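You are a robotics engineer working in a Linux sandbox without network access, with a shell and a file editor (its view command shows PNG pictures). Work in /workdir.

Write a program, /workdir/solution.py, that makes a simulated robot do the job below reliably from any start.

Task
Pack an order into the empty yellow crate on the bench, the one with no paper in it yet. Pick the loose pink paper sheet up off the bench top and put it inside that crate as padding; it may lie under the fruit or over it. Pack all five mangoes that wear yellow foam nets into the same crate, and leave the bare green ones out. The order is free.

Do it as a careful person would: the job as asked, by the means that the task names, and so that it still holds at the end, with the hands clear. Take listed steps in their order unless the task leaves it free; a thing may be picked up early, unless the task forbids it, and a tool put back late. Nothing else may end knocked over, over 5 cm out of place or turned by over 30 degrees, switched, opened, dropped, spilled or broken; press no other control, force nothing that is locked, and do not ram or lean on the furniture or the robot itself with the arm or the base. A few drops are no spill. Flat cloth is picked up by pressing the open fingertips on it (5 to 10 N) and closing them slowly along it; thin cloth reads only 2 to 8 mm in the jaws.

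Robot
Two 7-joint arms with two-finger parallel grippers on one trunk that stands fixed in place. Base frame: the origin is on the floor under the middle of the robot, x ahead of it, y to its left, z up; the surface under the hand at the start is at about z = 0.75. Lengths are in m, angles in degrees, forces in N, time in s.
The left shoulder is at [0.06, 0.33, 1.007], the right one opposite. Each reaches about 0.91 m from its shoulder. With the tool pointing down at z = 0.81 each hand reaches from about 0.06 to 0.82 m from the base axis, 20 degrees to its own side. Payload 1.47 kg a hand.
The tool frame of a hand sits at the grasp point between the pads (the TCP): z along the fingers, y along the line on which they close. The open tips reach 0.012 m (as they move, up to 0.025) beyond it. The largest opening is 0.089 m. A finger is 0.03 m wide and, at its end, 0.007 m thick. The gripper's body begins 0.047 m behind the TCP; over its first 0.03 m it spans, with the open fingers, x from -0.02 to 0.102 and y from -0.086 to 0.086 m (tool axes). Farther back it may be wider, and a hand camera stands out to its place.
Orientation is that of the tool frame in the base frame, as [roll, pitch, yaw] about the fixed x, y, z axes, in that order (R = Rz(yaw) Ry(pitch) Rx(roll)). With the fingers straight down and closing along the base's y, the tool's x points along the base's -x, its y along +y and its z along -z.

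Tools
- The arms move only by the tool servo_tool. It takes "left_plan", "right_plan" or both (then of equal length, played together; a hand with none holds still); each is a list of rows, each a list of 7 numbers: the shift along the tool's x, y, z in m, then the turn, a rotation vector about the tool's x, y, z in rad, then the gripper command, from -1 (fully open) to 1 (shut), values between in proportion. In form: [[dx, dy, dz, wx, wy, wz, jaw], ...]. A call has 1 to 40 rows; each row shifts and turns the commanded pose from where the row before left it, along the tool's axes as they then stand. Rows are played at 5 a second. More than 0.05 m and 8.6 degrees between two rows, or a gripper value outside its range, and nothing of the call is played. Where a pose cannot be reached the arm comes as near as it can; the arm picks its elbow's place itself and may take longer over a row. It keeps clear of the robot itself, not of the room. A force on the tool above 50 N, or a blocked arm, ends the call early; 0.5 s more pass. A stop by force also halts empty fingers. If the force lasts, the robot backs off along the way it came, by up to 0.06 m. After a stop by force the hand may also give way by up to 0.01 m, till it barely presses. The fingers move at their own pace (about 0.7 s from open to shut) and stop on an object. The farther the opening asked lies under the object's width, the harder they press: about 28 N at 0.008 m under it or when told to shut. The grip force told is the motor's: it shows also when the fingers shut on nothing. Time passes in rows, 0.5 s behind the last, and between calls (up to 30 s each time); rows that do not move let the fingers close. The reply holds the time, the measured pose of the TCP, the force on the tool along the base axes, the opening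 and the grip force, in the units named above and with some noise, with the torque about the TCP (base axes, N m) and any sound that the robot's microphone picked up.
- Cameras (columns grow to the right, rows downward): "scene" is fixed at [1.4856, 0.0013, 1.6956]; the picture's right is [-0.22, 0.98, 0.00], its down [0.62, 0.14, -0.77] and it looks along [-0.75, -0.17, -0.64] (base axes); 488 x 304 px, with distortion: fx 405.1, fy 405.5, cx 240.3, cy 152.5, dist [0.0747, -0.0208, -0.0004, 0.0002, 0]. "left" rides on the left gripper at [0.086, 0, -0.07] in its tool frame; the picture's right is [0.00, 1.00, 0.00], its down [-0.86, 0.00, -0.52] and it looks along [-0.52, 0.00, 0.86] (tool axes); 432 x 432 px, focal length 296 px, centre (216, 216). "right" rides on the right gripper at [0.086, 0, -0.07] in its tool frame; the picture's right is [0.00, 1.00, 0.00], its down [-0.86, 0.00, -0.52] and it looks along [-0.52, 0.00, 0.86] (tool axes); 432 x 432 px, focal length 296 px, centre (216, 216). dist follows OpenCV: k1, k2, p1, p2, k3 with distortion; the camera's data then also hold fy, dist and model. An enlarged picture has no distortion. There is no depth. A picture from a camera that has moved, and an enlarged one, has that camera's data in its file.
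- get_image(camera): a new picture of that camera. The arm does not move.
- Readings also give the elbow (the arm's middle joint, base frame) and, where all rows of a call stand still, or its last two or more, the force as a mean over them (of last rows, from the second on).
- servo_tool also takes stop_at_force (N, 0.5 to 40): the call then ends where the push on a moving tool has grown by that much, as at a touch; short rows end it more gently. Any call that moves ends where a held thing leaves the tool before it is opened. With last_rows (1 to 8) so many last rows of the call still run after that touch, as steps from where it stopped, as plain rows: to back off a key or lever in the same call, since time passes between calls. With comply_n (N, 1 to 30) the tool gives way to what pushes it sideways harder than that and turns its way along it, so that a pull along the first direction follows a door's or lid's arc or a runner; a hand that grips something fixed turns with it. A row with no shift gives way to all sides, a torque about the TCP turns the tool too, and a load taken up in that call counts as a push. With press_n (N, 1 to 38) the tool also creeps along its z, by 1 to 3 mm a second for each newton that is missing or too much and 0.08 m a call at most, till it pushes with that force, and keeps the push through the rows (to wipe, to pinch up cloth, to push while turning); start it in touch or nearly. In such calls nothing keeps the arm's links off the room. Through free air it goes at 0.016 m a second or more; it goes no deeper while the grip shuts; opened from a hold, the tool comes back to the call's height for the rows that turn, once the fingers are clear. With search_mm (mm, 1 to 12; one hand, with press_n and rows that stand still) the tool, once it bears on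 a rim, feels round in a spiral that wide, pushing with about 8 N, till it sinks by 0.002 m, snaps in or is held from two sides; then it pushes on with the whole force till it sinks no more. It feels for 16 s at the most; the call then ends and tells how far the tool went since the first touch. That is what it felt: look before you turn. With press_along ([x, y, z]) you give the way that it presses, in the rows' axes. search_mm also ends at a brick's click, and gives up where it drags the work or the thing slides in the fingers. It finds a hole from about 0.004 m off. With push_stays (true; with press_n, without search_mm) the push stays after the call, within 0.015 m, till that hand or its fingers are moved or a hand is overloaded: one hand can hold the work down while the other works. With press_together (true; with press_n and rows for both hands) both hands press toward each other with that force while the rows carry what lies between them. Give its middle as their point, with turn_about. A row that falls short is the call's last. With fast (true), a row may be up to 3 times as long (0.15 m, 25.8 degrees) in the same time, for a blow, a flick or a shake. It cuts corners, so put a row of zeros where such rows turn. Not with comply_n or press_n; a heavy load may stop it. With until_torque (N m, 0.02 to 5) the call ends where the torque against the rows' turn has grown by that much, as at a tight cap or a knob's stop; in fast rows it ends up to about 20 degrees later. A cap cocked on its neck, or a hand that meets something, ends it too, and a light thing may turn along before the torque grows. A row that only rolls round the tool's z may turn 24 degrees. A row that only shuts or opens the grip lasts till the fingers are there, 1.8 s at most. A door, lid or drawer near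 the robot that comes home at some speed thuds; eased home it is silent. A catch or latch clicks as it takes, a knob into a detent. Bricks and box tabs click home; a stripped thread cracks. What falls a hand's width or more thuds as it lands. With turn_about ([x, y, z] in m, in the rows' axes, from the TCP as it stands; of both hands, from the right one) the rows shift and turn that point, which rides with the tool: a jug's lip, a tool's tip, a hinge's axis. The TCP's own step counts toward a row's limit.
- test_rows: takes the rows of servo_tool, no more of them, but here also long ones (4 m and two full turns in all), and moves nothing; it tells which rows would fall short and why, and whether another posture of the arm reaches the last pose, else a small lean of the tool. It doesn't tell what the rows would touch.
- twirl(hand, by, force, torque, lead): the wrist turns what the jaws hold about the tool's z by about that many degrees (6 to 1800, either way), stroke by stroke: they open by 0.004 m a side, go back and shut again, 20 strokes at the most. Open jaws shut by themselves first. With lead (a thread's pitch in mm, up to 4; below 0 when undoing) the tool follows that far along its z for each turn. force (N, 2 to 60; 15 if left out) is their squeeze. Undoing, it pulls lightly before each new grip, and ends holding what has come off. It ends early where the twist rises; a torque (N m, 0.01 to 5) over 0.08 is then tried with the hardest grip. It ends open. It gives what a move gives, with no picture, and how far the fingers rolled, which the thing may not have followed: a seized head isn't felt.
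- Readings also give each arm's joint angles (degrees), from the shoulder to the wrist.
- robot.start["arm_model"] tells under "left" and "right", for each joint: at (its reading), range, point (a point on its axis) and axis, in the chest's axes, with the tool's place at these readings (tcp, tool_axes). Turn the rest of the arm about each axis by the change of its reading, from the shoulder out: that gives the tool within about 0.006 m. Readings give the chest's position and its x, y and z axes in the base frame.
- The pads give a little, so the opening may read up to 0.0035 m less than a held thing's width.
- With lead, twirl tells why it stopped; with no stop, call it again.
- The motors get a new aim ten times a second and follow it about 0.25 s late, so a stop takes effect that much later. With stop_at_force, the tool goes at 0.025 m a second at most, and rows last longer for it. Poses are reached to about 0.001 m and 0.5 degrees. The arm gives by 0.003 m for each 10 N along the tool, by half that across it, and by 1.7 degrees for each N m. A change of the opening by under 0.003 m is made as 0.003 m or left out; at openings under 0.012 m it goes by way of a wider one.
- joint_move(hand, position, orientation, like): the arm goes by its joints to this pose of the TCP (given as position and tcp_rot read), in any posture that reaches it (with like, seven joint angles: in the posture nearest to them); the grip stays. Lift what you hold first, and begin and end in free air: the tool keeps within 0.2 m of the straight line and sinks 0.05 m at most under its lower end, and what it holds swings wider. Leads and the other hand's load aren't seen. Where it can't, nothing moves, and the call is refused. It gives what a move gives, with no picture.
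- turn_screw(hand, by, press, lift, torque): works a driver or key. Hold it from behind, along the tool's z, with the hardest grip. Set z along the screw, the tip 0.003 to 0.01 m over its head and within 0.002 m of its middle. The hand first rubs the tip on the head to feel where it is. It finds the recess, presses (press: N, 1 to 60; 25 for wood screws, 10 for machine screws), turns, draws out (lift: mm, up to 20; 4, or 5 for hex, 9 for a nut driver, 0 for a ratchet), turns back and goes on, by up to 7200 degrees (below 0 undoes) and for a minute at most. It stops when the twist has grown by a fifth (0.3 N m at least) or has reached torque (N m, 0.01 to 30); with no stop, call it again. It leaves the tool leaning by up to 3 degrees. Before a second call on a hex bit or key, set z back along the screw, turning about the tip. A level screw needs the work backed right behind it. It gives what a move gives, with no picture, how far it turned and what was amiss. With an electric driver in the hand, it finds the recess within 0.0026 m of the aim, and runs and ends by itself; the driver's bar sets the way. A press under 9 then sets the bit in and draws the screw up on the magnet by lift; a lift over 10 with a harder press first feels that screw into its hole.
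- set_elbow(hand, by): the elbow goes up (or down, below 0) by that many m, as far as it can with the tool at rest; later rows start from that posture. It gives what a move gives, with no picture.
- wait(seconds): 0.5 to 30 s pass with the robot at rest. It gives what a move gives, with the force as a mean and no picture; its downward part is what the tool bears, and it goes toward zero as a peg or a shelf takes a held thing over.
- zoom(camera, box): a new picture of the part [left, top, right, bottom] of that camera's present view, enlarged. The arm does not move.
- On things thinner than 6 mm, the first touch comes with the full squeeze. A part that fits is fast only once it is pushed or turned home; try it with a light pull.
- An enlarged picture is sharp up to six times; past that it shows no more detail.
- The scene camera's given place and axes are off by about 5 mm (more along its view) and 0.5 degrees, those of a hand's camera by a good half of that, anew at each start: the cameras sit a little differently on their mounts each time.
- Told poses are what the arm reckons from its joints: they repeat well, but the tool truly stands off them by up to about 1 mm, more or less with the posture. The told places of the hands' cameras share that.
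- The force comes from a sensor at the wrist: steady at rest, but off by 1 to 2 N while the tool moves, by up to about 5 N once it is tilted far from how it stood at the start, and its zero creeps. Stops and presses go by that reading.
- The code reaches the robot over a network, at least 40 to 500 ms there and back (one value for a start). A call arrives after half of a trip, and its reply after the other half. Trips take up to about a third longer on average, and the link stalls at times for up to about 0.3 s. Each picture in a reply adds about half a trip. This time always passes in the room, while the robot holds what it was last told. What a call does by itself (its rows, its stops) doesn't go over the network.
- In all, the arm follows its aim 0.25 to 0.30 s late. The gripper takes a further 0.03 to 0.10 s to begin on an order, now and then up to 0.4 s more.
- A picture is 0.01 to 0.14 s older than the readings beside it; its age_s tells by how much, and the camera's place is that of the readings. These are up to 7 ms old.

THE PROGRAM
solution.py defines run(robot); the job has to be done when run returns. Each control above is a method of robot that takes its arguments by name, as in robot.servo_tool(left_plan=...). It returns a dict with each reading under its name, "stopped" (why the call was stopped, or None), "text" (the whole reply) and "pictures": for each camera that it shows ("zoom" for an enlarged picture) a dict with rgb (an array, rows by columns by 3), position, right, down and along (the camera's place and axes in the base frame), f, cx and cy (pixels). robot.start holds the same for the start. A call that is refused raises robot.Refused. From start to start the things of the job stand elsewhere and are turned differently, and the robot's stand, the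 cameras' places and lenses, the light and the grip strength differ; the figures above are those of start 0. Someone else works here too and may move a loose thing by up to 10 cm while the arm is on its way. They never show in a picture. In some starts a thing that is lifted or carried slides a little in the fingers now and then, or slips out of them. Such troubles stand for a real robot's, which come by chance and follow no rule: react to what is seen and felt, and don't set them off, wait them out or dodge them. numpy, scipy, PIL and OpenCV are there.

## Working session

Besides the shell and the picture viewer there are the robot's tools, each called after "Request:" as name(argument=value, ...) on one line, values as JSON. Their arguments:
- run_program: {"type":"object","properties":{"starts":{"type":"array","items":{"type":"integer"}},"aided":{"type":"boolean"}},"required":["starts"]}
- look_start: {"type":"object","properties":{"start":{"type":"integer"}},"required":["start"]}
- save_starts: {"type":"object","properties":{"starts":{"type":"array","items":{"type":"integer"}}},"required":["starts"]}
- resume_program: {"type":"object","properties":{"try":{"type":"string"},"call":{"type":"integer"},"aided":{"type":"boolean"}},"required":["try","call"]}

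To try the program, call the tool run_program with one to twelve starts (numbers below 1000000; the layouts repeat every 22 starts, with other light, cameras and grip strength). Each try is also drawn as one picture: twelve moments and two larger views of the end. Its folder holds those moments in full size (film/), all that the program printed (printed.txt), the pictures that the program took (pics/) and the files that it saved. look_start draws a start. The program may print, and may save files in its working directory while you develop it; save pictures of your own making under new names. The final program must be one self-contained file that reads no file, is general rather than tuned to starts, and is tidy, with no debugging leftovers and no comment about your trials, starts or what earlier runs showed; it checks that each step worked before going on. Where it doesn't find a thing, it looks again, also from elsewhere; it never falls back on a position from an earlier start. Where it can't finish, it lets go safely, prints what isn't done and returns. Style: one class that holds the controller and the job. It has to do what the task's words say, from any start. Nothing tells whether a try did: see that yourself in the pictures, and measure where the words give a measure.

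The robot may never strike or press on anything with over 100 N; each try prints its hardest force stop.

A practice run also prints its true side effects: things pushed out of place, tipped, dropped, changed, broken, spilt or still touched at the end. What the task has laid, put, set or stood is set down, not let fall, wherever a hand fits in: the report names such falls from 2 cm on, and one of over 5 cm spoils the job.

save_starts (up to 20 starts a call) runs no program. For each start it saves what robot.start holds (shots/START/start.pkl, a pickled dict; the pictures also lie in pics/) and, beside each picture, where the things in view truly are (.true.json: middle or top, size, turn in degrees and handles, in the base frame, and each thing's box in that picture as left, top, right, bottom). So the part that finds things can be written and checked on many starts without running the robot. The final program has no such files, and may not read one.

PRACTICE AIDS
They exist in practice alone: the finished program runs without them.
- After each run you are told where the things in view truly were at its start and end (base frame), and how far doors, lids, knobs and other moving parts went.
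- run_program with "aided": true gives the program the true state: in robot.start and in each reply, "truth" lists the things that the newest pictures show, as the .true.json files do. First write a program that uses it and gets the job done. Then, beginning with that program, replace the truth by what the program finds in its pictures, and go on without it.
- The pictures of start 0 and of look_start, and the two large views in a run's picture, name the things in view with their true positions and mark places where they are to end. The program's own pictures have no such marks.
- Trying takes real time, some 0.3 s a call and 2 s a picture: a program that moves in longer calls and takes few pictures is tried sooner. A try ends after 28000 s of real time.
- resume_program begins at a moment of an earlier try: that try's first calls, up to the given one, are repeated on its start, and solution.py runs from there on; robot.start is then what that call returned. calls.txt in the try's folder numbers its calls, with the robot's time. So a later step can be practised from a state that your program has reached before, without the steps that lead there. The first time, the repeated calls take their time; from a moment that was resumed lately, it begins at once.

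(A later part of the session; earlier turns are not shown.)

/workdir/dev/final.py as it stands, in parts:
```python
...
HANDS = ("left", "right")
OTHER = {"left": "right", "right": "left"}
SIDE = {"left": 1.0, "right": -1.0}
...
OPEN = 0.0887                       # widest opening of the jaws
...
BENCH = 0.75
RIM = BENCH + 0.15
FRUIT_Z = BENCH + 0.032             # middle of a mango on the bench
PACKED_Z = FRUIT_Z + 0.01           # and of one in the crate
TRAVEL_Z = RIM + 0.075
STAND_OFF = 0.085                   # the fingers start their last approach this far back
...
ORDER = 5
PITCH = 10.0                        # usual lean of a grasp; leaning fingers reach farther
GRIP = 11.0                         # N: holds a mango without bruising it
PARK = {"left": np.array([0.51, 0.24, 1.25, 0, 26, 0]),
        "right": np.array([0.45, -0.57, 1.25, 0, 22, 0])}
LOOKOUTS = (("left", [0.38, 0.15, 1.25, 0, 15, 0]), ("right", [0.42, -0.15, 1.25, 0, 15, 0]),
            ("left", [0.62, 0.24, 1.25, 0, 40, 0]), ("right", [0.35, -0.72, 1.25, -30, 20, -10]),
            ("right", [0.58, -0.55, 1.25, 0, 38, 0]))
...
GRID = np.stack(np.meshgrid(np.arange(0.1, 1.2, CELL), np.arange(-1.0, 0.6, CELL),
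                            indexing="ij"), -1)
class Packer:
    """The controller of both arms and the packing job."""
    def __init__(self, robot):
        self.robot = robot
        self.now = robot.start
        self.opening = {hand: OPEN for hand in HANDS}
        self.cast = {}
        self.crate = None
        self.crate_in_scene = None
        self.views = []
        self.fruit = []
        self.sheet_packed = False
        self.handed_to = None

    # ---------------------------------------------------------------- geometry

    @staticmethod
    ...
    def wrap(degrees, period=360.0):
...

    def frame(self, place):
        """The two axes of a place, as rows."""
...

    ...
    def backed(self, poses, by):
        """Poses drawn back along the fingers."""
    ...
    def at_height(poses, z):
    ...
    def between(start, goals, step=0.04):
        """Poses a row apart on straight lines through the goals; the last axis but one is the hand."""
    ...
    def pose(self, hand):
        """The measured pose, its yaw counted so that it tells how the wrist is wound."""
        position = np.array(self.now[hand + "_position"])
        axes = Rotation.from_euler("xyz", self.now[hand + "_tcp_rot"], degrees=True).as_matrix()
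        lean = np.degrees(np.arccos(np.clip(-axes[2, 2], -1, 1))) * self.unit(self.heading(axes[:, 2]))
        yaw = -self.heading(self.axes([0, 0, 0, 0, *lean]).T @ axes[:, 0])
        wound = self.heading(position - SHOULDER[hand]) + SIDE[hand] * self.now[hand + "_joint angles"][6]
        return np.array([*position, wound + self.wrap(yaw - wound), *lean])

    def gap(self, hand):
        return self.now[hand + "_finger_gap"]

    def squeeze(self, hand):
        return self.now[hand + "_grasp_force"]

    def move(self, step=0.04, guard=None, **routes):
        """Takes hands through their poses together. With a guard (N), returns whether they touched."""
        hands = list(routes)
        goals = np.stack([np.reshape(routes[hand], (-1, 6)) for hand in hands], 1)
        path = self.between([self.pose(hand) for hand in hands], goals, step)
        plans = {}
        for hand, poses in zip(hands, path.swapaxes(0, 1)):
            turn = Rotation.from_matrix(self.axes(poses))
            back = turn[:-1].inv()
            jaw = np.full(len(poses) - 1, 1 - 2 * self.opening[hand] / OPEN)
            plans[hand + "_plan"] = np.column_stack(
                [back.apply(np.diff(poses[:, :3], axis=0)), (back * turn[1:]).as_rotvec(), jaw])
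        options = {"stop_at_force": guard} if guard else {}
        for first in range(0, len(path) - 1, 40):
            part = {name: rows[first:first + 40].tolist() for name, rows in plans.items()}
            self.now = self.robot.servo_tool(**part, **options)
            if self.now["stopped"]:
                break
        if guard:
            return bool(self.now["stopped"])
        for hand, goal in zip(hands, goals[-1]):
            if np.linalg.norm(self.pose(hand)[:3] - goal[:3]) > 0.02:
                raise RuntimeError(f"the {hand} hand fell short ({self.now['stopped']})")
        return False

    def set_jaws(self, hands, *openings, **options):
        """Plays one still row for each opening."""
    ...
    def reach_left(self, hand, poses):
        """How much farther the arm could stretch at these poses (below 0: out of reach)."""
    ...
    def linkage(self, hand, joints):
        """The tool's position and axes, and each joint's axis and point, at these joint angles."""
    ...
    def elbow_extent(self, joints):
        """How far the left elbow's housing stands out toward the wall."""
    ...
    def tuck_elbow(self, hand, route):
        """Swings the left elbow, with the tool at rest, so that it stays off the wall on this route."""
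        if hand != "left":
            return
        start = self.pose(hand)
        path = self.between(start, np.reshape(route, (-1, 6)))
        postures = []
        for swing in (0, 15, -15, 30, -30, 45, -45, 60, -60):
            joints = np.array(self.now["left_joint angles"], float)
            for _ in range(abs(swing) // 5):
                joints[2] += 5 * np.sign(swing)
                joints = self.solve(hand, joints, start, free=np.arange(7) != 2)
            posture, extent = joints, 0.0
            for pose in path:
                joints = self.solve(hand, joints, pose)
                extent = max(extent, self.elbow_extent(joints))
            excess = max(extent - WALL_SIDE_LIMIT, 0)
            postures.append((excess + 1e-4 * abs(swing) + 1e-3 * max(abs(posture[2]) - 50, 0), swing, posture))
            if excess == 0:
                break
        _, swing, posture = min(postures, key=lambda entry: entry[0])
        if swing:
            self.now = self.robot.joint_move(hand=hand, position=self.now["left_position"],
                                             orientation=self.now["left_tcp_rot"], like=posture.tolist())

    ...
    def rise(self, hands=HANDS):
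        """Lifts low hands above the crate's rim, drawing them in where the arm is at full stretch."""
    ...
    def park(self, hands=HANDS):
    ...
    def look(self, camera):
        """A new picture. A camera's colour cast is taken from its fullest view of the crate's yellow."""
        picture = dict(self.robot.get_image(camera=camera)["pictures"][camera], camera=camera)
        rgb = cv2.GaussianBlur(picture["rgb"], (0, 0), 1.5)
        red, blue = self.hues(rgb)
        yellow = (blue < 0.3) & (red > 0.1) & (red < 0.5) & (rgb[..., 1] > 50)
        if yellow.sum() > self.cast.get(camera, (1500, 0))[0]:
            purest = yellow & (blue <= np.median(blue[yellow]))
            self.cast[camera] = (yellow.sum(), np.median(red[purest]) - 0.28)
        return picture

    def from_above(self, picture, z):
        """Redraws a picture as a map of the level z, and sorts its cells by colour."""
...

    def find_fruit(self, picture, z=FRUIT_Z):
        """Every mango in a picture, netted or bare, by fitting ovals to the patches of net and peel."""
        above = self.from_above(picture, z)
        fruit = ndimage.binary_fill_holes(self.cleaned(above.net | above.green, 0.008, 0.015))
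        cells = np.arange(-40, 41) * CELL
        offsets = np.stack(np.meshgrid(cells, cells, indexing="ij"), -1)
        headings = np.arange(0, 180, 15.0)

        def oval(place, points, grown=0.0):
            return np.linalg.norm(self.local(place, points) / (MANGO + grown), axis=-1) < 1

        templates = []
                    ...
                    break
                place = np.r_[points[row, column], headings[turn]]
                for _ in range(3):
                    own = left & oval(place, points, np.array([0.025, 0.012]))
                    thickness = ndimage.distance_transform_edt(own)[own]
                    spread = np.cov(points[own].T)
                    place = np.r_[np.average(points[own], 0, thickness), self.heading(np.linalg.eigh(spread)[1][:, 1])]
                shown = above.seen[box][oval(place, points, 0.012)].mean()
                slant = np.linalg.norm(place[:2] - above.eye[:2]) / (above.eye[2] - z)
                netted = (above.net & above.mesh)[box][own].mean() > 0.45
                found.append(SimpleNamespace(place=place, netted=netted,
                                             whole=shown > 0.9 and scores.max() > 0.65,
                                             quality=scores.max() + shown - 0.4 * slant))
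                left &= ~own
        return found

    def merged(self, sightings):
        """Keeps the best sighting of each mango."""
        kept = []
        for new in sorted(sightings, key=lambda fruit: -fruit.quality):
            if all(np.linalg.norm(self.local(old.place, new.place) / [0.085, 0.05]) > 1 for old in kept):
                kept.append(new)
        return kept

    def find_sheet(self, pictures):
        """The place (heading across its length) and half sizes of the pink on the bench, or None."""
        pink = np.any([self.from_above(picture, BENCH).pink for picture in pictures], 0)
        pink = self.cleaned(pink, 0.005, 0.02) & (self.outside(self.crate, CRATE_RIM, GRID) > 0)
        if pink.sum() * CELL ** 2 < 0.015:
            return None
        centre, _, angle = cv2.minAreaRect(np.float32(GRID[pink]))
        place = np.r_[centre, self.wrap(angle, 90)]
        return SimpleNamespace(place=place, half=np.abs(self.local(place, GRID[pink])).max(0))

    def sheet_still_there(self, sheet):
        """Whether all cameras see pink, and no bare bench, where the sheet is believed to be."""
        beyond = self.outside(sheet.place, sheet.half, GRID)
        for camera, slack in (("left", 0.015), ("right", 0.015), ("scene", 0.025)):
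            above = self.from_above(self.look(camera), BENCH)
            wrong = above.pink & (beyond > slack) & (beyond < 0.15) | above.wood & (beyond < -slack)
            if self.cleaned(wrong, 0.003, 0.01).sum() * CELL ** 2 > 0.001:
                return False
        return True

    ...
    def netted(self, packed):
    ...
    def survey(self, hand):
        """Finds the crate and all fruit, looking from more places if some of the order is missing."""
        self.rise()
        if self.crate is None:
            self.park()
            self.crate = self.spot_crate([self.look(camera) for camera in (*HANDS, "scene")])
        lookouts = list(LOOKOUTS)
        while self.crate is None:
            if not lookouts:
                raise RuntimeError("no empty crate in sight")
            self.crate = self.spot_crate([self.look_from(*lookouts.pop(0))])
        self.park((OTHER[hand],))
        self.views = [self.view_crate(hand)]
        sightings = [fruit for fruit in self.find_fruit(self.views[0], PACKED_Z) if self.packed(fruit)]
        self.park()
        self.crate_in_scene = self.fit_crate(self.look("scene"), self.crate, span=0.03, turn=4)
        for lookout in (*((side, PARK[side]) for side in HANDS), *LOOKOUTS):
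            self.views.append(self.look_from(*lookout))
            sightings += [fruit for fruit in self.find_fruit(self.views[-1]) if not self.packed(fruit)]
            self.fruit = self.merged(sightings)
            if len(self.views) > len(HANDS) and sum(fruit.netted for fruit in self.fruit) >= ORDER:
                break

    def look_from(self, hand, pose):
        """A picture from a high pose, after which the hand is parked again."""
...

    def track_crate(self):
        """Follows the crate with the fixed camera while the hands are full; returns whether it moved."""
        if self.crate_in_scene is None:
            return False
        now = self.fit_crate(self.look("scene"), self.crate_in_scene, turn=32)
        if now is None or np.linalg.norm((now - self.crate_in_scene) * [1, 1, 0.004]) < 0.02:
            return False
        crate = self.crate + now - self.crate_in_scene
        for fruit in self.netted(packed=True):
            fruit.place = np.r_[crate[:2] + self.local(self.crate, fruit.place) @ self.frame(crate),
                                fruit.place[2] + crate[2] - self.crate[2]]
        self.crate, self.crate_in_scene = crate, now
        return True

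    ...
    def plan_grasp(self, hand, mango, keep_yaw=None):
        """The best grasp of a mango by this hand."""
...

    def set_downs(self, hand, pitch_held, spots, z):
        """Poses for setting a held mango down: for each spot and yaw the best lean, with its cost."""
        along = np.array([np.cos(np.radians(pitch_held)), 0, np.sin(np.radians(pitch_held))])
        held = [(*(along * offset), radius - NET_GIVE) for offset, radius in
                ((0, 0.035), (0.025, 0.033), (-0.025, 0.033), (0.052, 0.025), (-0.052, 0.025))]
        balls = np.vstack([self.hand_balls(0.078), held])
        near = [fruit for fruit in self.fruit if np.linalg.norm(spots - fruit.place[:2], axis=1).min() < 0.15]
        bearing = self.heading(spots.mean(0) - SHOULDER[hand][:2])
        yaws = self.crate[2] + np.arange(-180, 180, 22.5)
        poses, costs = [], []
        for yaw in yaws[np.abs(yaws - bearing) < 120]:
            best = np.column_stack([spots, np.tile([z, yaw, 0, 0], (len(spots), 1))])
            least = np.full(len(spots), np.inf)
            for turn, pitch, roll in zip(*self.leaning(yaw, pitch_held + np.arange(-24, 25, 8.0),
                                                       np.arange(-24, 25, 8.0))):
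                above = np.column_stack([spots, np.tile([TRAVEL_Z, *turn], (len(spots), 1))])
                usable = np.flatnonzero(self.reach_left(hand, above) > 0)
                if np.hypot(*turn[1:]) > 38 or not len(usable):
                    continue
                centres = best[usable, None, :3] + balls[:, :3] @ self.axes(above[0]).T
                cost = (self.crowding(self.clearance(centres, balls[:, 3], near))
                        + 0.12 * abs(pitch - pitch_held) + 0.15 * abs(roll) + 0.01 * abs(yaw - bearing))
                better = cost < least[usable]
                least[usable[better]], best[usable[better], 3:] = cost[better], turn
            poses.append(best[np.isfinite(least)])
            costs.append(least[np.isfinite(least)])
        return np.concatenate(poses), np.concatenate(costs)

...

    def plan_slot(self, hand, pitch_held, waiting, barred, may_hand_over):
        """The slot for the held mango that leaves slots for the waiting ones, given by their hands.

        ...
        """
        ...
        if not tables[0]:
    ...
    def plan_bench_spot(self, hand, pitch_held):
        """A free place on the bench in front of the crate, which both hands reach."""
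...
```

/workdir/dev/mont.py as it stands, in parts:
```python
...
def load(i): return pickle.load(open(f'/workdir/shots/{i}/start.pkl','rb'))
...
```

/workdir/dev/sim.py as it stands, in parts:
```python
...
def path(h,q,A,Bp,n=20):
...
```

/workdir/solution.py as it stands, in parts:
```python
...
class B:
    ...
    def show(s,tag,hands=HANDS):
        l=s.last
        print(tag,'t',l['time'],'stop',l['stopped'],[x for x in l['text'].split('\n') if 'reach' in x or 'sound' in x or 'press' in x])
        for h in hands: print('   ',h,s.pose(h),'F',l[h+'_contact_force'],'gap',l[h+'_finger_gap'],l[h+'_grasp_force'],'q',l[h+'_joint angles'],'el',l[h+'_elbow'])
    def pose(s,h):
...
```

View /workdir/dev/m.png

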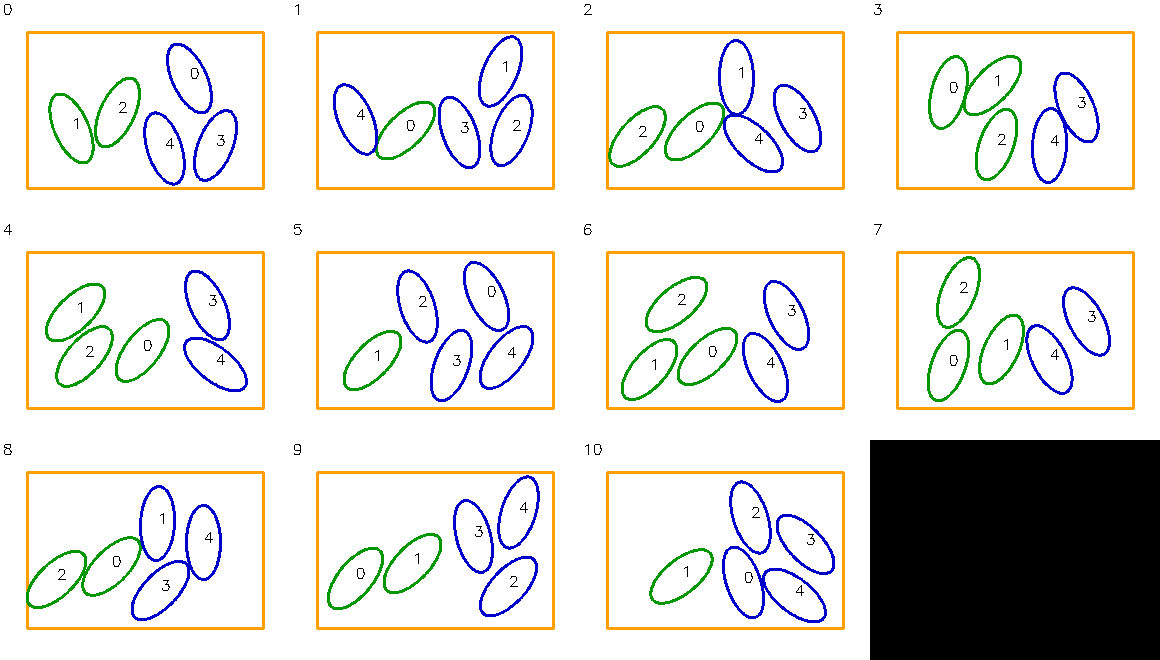

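```bash
cd /workdir && python3 - <<'E'
s=open('dev/final.py').read()
s=s.replace('''    def find_fruit(self, picture, z=FRUIT_Z):
        """Every mango in a picture, netted or bare, by fitting ovals to the patches of net and peel."""
        above = self.from_above(picture, z)
''','''    def find_fruit(self, above):
        """Every mango on a map, netted or bare, by fitting ovals to the patches of net and peel."""
''')
s=s.replace("/ (above.eye[2] - z)\n                netted","/ (above.eye[2] - FRUIT_Z)\n                netted")
s=s.replace('''    def merged(self, sightings):
        """Keeps the best sighting of each mango."""
        kept = []
        for new in sorted(sightings, key=lambda fruit: -fruit.quality):
''','''    def merged(self, sightings):
        """Keeps the first sighting of each mango."""
        kept = []
        for new in sightings:
''')
s=s.replace('''        sightings = [fruit for fruit in self.find_fruit(self.views[0], PACKED_Z) if self.packed(fruit)]
''','''        sightings = list(filter(self.packed, self.find_fruit(self.from_above(self.views[0], PACKED_Z))))
''')
s=s.replace('''            sightings += [fruit for fruit in self.find_fruit(self.views[-1]) if not self.packed(fruit)]
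            self.fruit = self.merged(sightings)
''','''            found = self.find_fruit(self.from_above(self.views[-1], FRUIT_Z))
            sightings += [fruit for fruit in found if not self.packed(fruit)]
            self.fruit = self.merged(sorted(sightings, key=lambda fruit: -fruit.quality))
''')
s=s.replace('''        self.handed_to = None
''','''        self.handed_to = None
        self.pitch_held = PITCH
        self.tried = []
''')
s+='''
    # ---------------------------------------------------------------- the sheet

    def astride(self, place, spread, z, lean=0.0, back=0.0):
        """Both hands' poses on either side of a place, with their cameras turned inward."""
        across, along = self.frame(place)
        return {hand: np.r_[place[:2] + SIDE[hand] * spread * along - back * across, z,
                            place[2] - SIDE[hand] * 90, lean * across] for hand in HANDS}

    def into_crate(self, spread):
        """Both hands' routes from above the crate to its floor, leaning no more than they must."""
        for back, lean in ((0.01, 15), (0.012, 20), (0.015, 25), (0.02, 30), (0.03, 33), (0.05, 35)):
            stops = [self.astride(self.crate, spread, z, lean, back + extra)
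                     for z, extra in ((RIM + 0.14, 0.02), (RIM + 0.06, 0.005), (BENCH + 0.045, 0))]
            routes = {hand: np.array([stop[hand] for stop in stops]) for hand in HANDS}
            if all(self.reach_left(hand, routes[hand]).min() > 0 for hand in HANDS):
                break
        return routes

    def holds_sheet(self, hand):
        return self.opening[hand] == 0 and self.gap(hand) > 0.0007

    def reach_for_sheet(self):
        """Brings the open fingers just over the sheet near both its ends; returns it and their spread."""
        sheet = self.find_sheet(self.views)
        for lookout in LOOKOUTS:
            sheet = sheet or self.find_sheet([self.look_from(*lookout)])
        for _ in range(6):
            if sheet is None:
                break
            spread = np.clip(sheet.half[1] - 0.07, 0.13, 0.155)
            hover, low = (self.astride(sheet.place, spread, z) for z in (TRAVEL_Z, BENCH + 0.035))
            self.tuck_elbow("left", [hover["left"], low["left"], hover["left"], *self.into_crate(spread)["left"]])
            self.move(**hover)
            aim, sheet = sheet.place, self.find_sheet([self.look(hand) for hand in HANDS])
            if sheet and np.linalg.norm(sheet.place[:2] - aim[:2]) < 0.015:
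                self.move(step=0.025, **self.astride(sheet.place, spread, BENCH + 0.035))
                if self.sheet_still_there(sheet):
                    return sheet, spread
        raise RuntimeError("the sheet wasn't found lying still on the bench")

    def pack_sheet(self):
        """Pinches the sheet up with both hands and lays it on the crate's floor."""
        sheet, spread = self.reach_for_sheet()
        for hand in HANDS:
            if not self.move(step=0.004, guard=3, **{hand: self.at_height(self.pose(hand), BENCH)}):
                raise RuntimeError("the bench wasn't felt under the sheet")
        self.set_jaws(HANDS, OPEN, OPEN, OPEN, *np.linspace(OPEN, 0, 20), 0, 0, 0, press_n=7)
        for z in (BENCH + 0.06, RIM + 0.16):
            self.move(step=0.02, **self.astride(sheet.place, spread, z))
            if not all(self.holds_sheet(hand) for hand in HANDS):
                raise RuntimeError("the sheet isn't in both hands")
        self.track_crate()
        for _ in range(3):
            routes = self.into_crate(spread)
            self.move(step=0.03, **{hand: route[0] for hand, route in routes.items()})
            if not self.track_crate():
                break
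        self.move(step=0.02, **{hand: route[1] for hand, route in routes.items()})
        self.move(step=0.005, guard=8, **{hand: route[2] for hand, route in routes.items()})
        self.set_jaws(HANDS, *np.linspace(0.015, 0.06, 4), 0.06)
        self.rise()

    # ---------------------------------------------------------------- the mangoes

    def holds_mango(self, hand):
        return self.gap(hand) > 0.045 and self.squeeze(hand) > 2.5

    def sight(self, hand, mango):
        """Looks from close by; returns the mango as it lies now, and whether it is still as it was."""
        above = self.from_above(self.look(hand), FRUIT_Z)
        found = [fruit for fruit in self.find_fruit(above) if not self.packed(fruit)]
        bare_bench = GRID[above.wood | above.pink]
        kept = [fruit for fruit in self.fruit
                if self.packed(fruit) or (np.linalg.norm(bare_bench - fruit.place[:2], axis=1) < 0.02).sum() < 60]
        whole = [fruit for fruit in found if fruit.whole]
        self.fruit = self.merged(whole + kept + found)
        now = min(self.netted(packed=False), default=None,
                  key=lambda fruit: np.linalg.norm(fruit.place[:2] - mango.place[:2]))
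        if now is None or np.linalg.norm(now.place[:2] - mango.place[:2]) > 0.15:
            raise RuntimeError("the mango has gone from where it lay")
        change = np.r_[now.place[:2] - mango.place[:2], 0.001 * self.wrap(now.place[2] - mango.place[2], 180)]
        return now, any(now is fruit for fruit in whole) and np.linalg.norm(change) < 0.022

    def reach_for_mango(self, hand, mango):
        """Brings the open fingers round a mango, following it if it is moved meanwhile."""
        grasp = self.plan_grasp(hand, mango)
        for _ in range(4):
            if not grasp.reachable:
                break
            ready = self.backed(grasp.pose, STAND_OFF)
            self.tuck_elbow(hand, [self.at_height(ready, TRAVEL_Z), ready, grasp.pose])
            self.move(**{hand: self.at_height(ready, TRAVEL_Z)})
            mango, steady = self.sight(hand, mango)
            grasp = self.plan_grasp(hand, mango, grasp.pose[3])
            if steady and abs(grasp.pose[3] - ready[3]) < 30:
                self.move(step=0.025, **{hand: self.backed(grasp.pose, STAND_OFF)})
                mango, steady = self.sight(hand, mango)
                grasp = self.plan_grasp(hand, mango, grasp.pose[3])
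                if steady and abs(grasp.pose[3] - ready[3]) < 45:
                    self.move(step=0.02, **{hand: self.backed(grasp.pose, STAND_OFF - 0.015)})
                    self.move(step=0.005, guard=6, **{hand: grasp.pose})
                    if np.linalg.norm(self.pose(hand)[:3] - grasp.pose[:3]) < 0.012:
                        return mango, grasp
                    self.move(step=0.02, **{hand: self.backed(grasp.pose, STAND_OFF)})
                self.rise([hand])
        raise RuntimeError("the fingers didn't get round the mango")

    def grip(self, hand):
        """Closes the jaws in small steps until they press with about GRIP."""
        while self.squeeze(hand) < GRIP - 2.5:
            touching = self.squeeze(hand) > 1.5
            step = max(0.0031, (GRIP - self.squeeze(hand)) / 1700 * touching)
            opening = min(self.opening[hand] - step, 0.077)
            if opening < 0.042:
                raise RuntimeError("there is no mango between the fingers")
            self.set_jaws([hand], opening, opening)

    def carry(self, hand, pose, step=0.03):
        """Moves a held mango in short legs, tightening the grip where it has slackened."""
        self.tuck_elbow(hand, pose)
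        for stop in self.between(self.pose(hand), [pose], 0.03)[:0:-8][::-1]:
            self.move(step=step, **{hand: stop})
            if not self.holds_mango(hand):
                raise RuntimeError("the mango slipped out of the fingers")
            if self.squeeze(hand) < GRIP - 4:
                self.grip(hand)

    def set_down(self, hand, pose):
        """Lowers the mango till it rests and lets go; keeps it and returns False if it is held up too high."""
        self.move(step=0.005, guard=4, **{hand: self.at_height(pose, pose[2] - 0.02)})
        rests = self.pose(hand)[2] < pose[2] + 0.03
        if rests:
            self.set_jaws([hand], *[min(self.gap(hand) + 0.013, OPEN)] * 3)
        self.rise([hand])
        return rests

    def set_on_bench(self, hand):
        spot = self.plan_bench_spot(hand, self.pitch_held)
        self.carry(hand, self.at_height(spot, TRAVEL_Z))
        self.move(step=0.02, **{hand: self.at_height(spot, FRUIT_Z + 0.06)})
        if not self.set_down(hand, spot):
            raise RuntimeError("the place on the bench isn't free")

    @staticmethod
    def nearer_hand(mango):
        return "left" if mango.place[1] > -0.05 else "right"

    def choose_mango(self):
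        """The next mango and its hand: one that was handed over, else the left arm's, the easiest first."""
        choices = []
        for mango in self.netted(packed=False):
            tries = sum(np.linalg.norm(place - mango.place[:2]) < 0.04 for place in self.tried)
            for hand in HANDS:
                if SIDE[hand] * mango.place[1] > -0.25:
                    cost = self.plan_grasp(hand, mango).cost + 60 * tries
                    if hand == self.handed_to:
                        cost -= 100 * (abs(mango.place[1]) < 0.25) * (1 - abs(mango.place[1] + 0.05))
                    elif hand == self.nearer_hand(mango):
                        cost -= 40 if hand == "left" else 20
                    choices.append((cost, hand, mango))
        return min(choices, key=lambda choice: choice[0])[1:]

    def pack_mango(self, hand, mango):
        """Picks a mango and sets it in the crate, or on the bench for the other hand."""
        self.tried.append(mango.place[:2])
        may_hand_over, self.handed_to = self.handed_to is None, None
        mango, grasp = self.reach_for_mango(hand, mango)
        self.grip(hand)
        self.pitch_held = grasp.pitch
        self.fruit = [fruit for fruit in self.fruit if fruit is not mango]
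        waiting = [self.nearer_hand(fruit) for fruit in self.netted(packed=False)]
        barred = []
        slot = self.plan_slot(hand, grasp.pitch, waiting, barred, may_hand_over)
        ready = self.backed(grasp.pose, STAND_OFF)
        self.move(step=0.015, **{hand: ready})
        self.carry(hand, self.at_height(ready, TRAVEL_Z))
        while slot.hand == hand and len(barred) < 3:
            self.tuck_elbow(hand, [self.at_height(slot.pose, TRAVEL_Z), slot.pose])
            self.carry(hand, self.at_height(slot.pose, TRAVEL_Z))
            if not self.track_crate():
                if self.set_down(hand, slot.pose):
                    return
                barred.append(slot.pose)
            slot = self.plan_slot(hand, grasp.pitch, waiting, barred, may_hand_over)
        self.set_on_bench(hand)
        self.handed_to = OTHER[hand]

    # ---------------------------------------------------------------- the job

    def let_go(self):
        """Sets down whatever the hands still hold, and lifts them clear."""
        for hand in filter(self.holds_mango, HANDS):
            self.rise([hand])
            self.set_on_bench(hand)
        if any(self.holds_sheet(hand) for hand in HANDS):
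            self.move(step=0.005, guard=5, **{hand: self.at_height(self.pose(hand), BENCH + 0.04) for hand in HANDS})
            self.set_jaws(HANDS, 0.06, 0.06, 0.06)
        self.rise()

    def run(self):
        """Surveys the bench before each step, so that every step is checked and can be done again."""
        hand, sheet_tries = "right", 0
        for _ in range(22):
            try:
                self.let_go()
                self.survey(hand)
                if not self.sheet_packed and sheet_tries < 4:
                    sheet_tries += 1
                    self.pack_sheet()
                elif self.netted(packed=False):
                    hand, mango = self.choose_mango()
                    self.pack_mango(hand, mango)
                else:
                    break
            except (RuntimeError, self.robot.Refused) as trouble:
                print(f"Trying again: {trouble}.")
        self.finish()

    def finish(self):
        """Leaves the hands empty and clear, and tells what isn't done."""
        try:
            self.let_go()
            self.park()
        except (RuntimeError, self.robot.Refused) as trouble:
            print(f"Not done: the hands aren't parked, as {trouble}.")
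        packed = len(self.netted(packed=True)) if self.fruit else 0
        if not self.sheet_packed:
            print("Not done: the sheet isn't seen lying inside the crate.")
        if packed < ORDER:
            print(f"Not done: {packed} of {ORDER} netted mangoes are seen in the crate.")
        elif self.sheet_packed:
            print("The order is packed.")


def run(robot):
    Packer(robot).run()
'''
s=s.replace('''        self.rise()
        if self.crate is None:
            self.park()''','''        self.opening = {side: OPEN for side in HANDS}
        if self.crate is None:
            self.park()''')
open('dev/final.py','w').write(s)
E
cat > dev/harness.py <<'E'


# ======== dev harness
import time as _t
np.set_printoptions(precision=3, suppress=True, linewidth=200)
_log = open('log.txt', 'w')
def _fmt(x):
    if isinstance(x, SimpleNamespace): return '{' + ' '.join(f'{k}={_fmt(v)}' for k, v in vars(x).items() if k not in ('discs',) and np.size(v) < 20) + '}'
    if isinstance(x, dict): return '<pic>' if 'rgb' in x else '{' + ' '.join(f'{k}={_fmt(v)}' for k, v in x.items()) + '}'
    if isinstance(x, (list, tuple)): return '[' + ', '.join(_fmt(v) for v in x[:8]) + ']'
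    if isinstance(x, np.ndarray): return str(x).replace('\n', '') if x.size < 30 else '<arr>'
    if isinstance(x, (float, np.floating)): return '%.3f' % x
    return str(x)
def _say(*a): print(*a, file=_log, flush=True)
class _Proxy:
    def __init__(s, r): s._r = r; s.start = r.start; s.Refused = r.Refused; s.n = 0
    def __getattr__(s, name):
        def call(**kw):
            s.n += 1
            rep = getattr(s._r, name)(**kw)
            if name == 'get_image': _say(f'   #{s.n} pic', kw['camera'])
            else:
                hs = [h for h in HANDS if h + '_plan' in kw or kw.get('hand') == h]
                _say(f'   #{s.n} {name} t={rep["time"]}', {k: v for k, v in kw.items() if k in ('stop_at_force', 'press_n')} or '', (rep['stopped'] or '')[:45], [x for x in rep['text'].split('\n') if 'sound' in x] or '')
                for h in hs: _say('        ', h[0], rep[h + '_position'], 'F', rep[h + '_contact_force'], 'gap', rep[h + '_finger_gap'], rep[h + '_grasp_force'], 'q', [round(v) for v in rep[h + '_joint angles']], 'ext %.3f' % s.k.elbow_extent(np.array(rep['left_joint angles'])) if h == 'left' else '')
            return rep
        return call
def _wrap(name, pre=False):
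    f = getattr(Packer, name)
    def g(self, *a, **k):
        if pre: _say('>>', name, _fmt(a))
        try: out = f(self, *a, **k)
        except Exception as e: _say('!!', name, repr(e)); raise
        if name == 'survey': _say('== survey crate', self.crate, 'scene', self.crate_in_scene, 'sheet', self.sheet_packed, '\n' + '\n'.join('      ' + _fmt(x) + (' IN' if self.packed(x) else '') for x in self.fruit))
        elif not pre: _say('<<', name, _fmt(out))
        return out
    setattr(Packer, name, g)
for _n in ('pack_sheet', 'pack_mango', 'set_on_bench', 'survey'): _wrap(_n, True)
for _n in ('find_sheet', 'sheet_still_there', 'track_crate', 'sight', 'reach_for_mango', 'plan_slot', 'set_down'): _wrap(_n)
def run(robot):
    p = _Proxy(robot); p.k = Packer(p); p.k.run()
E
cat > dev/build.sh <<'E'
#!/bin/bash
cd /workdir; cat dev/final.py dev/harness.py > solution.py; python3 -m pyflakes dev/final.py 2>/dev/null; python3 -c "import ast;ast.parse(open('solution.py').read())"; wc -l dev/final.py
E
chmod +x dev/build.sh; dev/build.sh; python3 - <<'E'
import sys; sys.path.insert(0,'/workdir/dev')
from final import *
from mont import load
import time
class Fake:
    def __init__(s,i): s.start=load(i)
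    def joint_move(s,**k): print(k); return s.start
k=Packer(Fake(0)); k.crate=np.array([.8,-.1,0])
print(k.pose('left'),k.pose('right'),k.linkage('left',np.array(k.now['left_joint angles']))[:2])
t=time.time(); k.tuck_elbow('left',PARK['left']); print(time.time()-t)
h,l=(k.astride(np.array([.39,-.15,0]),.155,z) for z in (.975,.785))
t=time.time(); k.tuck_elbow('left',[PARK['left'],h['left'],l['left'],h['left'],*k.into_crate(.155)['left']]); print(time.time()-t)
print(k.into_crate(.155))
print(k.between(PARK['left'],[h['left']],.03)[:0:-8][::-1])
E
```

```text
881 dev/final.py
[ 3.8080e-01  9.1300e-02  1.1189e+00 -1.8010e+02  0.0000e+00  0.0000e+00] [ 3.33900000e-01 -2.03300000e-01  1.15170000e+00  1.80200000e+02
  3.49065142e-04 -9.99993908e-02] (array([0.38026102, 0.09150903, 1.11871014]), array([[-9.99999637e-01,  2.16515903e-04, -1.25274675e-03],
       [ 2.16800056e-04,  1.00000037e+00,  1.23782898e-05],
       [ 1.25239953e-03,  1.25270603e-05, -9.99999520e-01]]))
{'hand': 'left', 'position': [0.3808, 0.0913, 1.1189], 'orientation': [180.0, 0.0, 179.9], 'like': [37.94747441766453, -14.34773895936721, -1.1000000000000014, 106.95995122319182, -0.27298440951728503, 87.3906619402718, -143.19812609974898]}
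0.07231974601745605
{'hand': 'left', 'position': [0.3808, 0.0913, 1.1189], 'orientation': [180.0, 0.0, 179.9], 'like': [37.94747441766453, -14.34773895936721, -1.1000000000000014, 106.95995122319182, -0.27298440951728503, 87.3906619402718, -143.19812609974898]}
0.17857837677001953
{'left': array([[ 7.65e-01,  5.50e-02,  1.04e+00, -9.00e+01,  2.50e+01,  0.00e+00],
       [ 7.80e-01,  5.50e-02,  9.60e-01, -9.00e+01,  2.50e+01,  0.00e+00],
       [ 7.85e-01,  5.50e-02,  7.95e-01, -9.00e+01,  2.50e+01,  0.00e+00]]), 'right': array([[ 0.765, -0.255,  1.04 , 90.   , 25.   ,  0.   ],
       [ 0.78 , -0.255,  0.96 , 90.   , 25.   ,  0.   ],
       [ 0.785, -0.255,  0.795, 90.   , 25.   ,  0.   ]])}
[[ 4.63846154e-01  1.49615385e-01  1.14423077e+00 -3.46153846e+01
   1.60000000e+01  0.00000000e+00]
 [ 3.90000000e-01  5.00000000e-03  9.75000000e-01 -9.00000000e+01
   0.00000000e+00  0.00000000e+00]]
```

Request:
run_program(starts=[0,1,9,10])

```text
start 0: the program ran to its end; ended at 384 s after 199 calls; force stops 0; side effects: none; picture: runs/009_start0/film.png
truly, at the start (base frame, m): pink paper sheet middle [0.44, -0.1, 0.751], its own corners [[0.286, 0.122, 0.75], [0.294, -0.328, 0.75], [0.594, -0.322, 0.75], [0.586, 0.127, 0.75]], 100% lying open; crate marked MEDIUM middle [0.8, -0.1, 0.825], turned -90.0 degrees; sleeved mango middle [0.337, 0.346, 0.782], turned -163.0 degrees; sleeved mango middle [0.442, 0.193, 0.781], turned -1.0 degrees; sleeved mango middle [0.594, 0.277, 0.782], turned -92.0 degrees; sleeved mango middle [0.548, -0.507, 0.782], turned -28.0 degrees; sleeved mango middle [0.58, -0.74, 0.779], turned 154.0 degrees
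truly, at the end (base frame, m): pink paper sheet middle [0.825, -0.113, 0.776], its own corners [[0.704, 0.112, 0.804], [0.683, -0.323, 0.805], [0.941, -0.335, 0.803], [0.959, 0.091, 0.85]], 90% lying open; crate marked MEDIUM middle [0.8, -0.1, 0.825], turned -90.0 degrees; sleeved mango middle [0.745, -0.012, 0.791], turned 132.0 degrees; sleeved mango middle [0.769, -0.241, 0.789], turned -48.0 degrees; sleeved mango middle [0.826, 0.049, 0.79], turned -3.0 degrees; sleeved mango middle [0.868, -0.198, 0.791], turned -2.0 degrees; sleeved mango middle [0.752, -0.122, 0.791], turned -158.0 degrees
truly, parts that move: spray bottle trigger turns from 0 (shut) to 20 (open) degrees: -0 at the start, -0 to -0 on the way, -0 at the end; fruit scale tare button slides from 0 (shut) to 2 (open) mm: -0 at the start, -0 to -0 on the way, -0 at the end
The order is packed.

start 1: the program ran to its end; ended at 490 s after 220 calls; force stops 0; side effects: none; picture: runs/009_start1/film.png
truly, at the start (base frame, m): pink paper sheet middle [0.44, -0.15, 0.751], its own corners [[0.286, 0.072, 0.75], [0.294, -0.378, 0.75], [0.594, -0.372, 0.75], [0.586, 0.077, 0.75]], 100% lying open; crate marked MEDIUM middle [0.8, -0.15, 0.825], turned -90.0 degrees; sleeved mango middle [0.397, 0.268, 0.782], turned 0.0 degrees; sleeved mango middle [0.389, 0.172, 0.781], turned 7.0 degrees; sleeved mango middle [0.766, 0.217, 0.782], turned -5.0 degrees; sleeved mango middle [0.288, -0.545, 0.782], turned -75.0 degrees; sleeved mango middle [0.54, -0.569, 0.779], turned 164.0 degrees
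truly, at the end (base frame, m): pink paper sheet middle [0.784, -0.162, 0.767], its own corners [[0.718, 0.082, 0.768], [0.643, -0.357, 0.801], [0.83, -0.382, 0.824], [0.941, 0.031, 0.761]], 78% lying open; crate marked MEDIUM middle [0.8, -0.15, 0.825], turned -90.0 degrees; sleeved mango middle [0.706, -0.318, 0.792], turned -59.0 degrees; sleeved mango middle [0.846, -0.273, 0.789], turned 0.0 degrees; sleeved mango middle [0.771, -0.029, 0.79], turned -26.0 degrees; sleeved mango middle [0.722, -0.127, 0.79], turned 0.0 degrees; sleeved mango middle [0.83, -0.174, 0.788], turned -148.0 degrees
truly, parts that move: spray bottle trigger turns from 0 (shut) to 20 (open) degrees: -0 at the start, -0 to -0 on the way, -0 at the end
The order is packed.

start 9: the program ran to its end; ended at 392 s after 200 calls; force stops 0; side effects: none; picture: runs/009_start9/film.png
truly, at the start (base frame, m): pink paper sheet middle [0.39, -0.15, 0.751], its own corners [[0.236, 0.072, 0.75], [0.244, -0.378, 0.75], [0.544, -0.372, 0.75], [0.536, 0.077, 0.75]], 100% lying open; crate marked MEDIUM middle [0.777, -0.116, 0.825], turned -91.0 degrees; sleeved mango middle [0.385, 0.297, 0.782], turned -177.0 degrees; sleeved mango middle [0.463, 0.175, 0.781], turned 4.0 degrees; sleeved mango middle [0.655, 0.221, 0.782], turned -171.0 degrees; sleeved mango middle [0.431, -0.481, 0.782], turned 42.0 degrees; sleeved mango middle [0.256, -0.605, 0.779], turned -51.0 degrees
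truly, at the end (base frame, m): pink paper sheet middle [0.793, -0.112, 0.769], its own corners [[0.646, 0.103, 0.758], [0.72, -0.323, 0.78], [0.924, -0.336, 0.784], [0.937, 0.102, 0.798]], 87% lying open; crate marked MEDIUM middle [0.777, -0.116, 0.825], turned -91.0 degrees; sleeved mango middle [0.732, -0.016, 0.791], turned 127.0 degrees; sleeved mango middle [0.729, -0.133, 0.789], turned -66.0 degrees; sleeved mango middle [0.827, -0.253, 0.79], turned 157.0 degrees; sleeved mango middle [0.845, -0.099, 0.791], turned 21.0 degrees; sleeved mango middle [0.698, -0.267, 0.788], turned -47.0 degrees
truly, parts that move: spray bottle trigger turns from 0 (shut) to 20 (open) degrees: -0 at the start, -0 to -0 on the way, -0 at the end
The order is packed.

start 10: the program ran to its end; ended at 388 s after 225 calls; force stops 0; side effects: none; picture: runs/009_start10/film.png
truly, at the start (base frame, m): pink paper sheet middle [0.39, -0.1, 0.751], its own corners [[0.236, 0.122, 0.75], [0.244, -0.328, 0.75], [0.544, -0.322, 0.75], [0.536, 0.127, 0.75]], 100% lying open; crate marked MEDIUM middle [0.801, -0.106, 0.825], turned 85.0 degrees; sleeved mango middle [0.284, 0.341, 0.782], turned -29.0 degrees; sleeved mango middle [0.327, 0.199, 0.781], turned 164.0 degrees; sleeved mango middle [0.523, 0.3, 0.782], turned -93.0 degrees; sleeved mango middle [0.583, -0.498, 0.782], turned 93.0 degrees; sleeved mango middle [0.279, -0.68, 0.779], turned 30.0 degrees
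truly, at the end (base frame, m): pink paper sheet middle [0.765, -0.095, 0.774], its own corners [[0.689, 0.115, 0.848], [0.63, -0.288, 0.758], [0.847, -0.335, 0.768], [0.889, 0.095, 0.847]], 76% lying open; crate marked MEDIUM middle [0.801, -0.106, 0.825], turned 85.0 degrees; sleeved mango middle [0.714, -0.23, 0.797], turned 18.0 degrees; sleeved mango middle [0.76, -0.024, 0.792], turned 128.0 degrees; sleeved mango middle [0.82, -0.284, 0.79], turned -8.0 degrees; sleeved mango middle [0.742, -0.144, 0.803], turned 152.0 degrees; sleeved mango middle [0.871, -0.208, 0.788], turned 15.0 degrees
truly, parts that move: spray bottle trigger turns from 0 (shut) to 20 (open) degrees: -0 at the start, -0 to -0 on the way, -0 at the end; fruit scale tare button slides from 0 (shut) to 2 (open) mm: -0 at the start, -0 to -0 on the way, -0 at the end
The order is packed.
```

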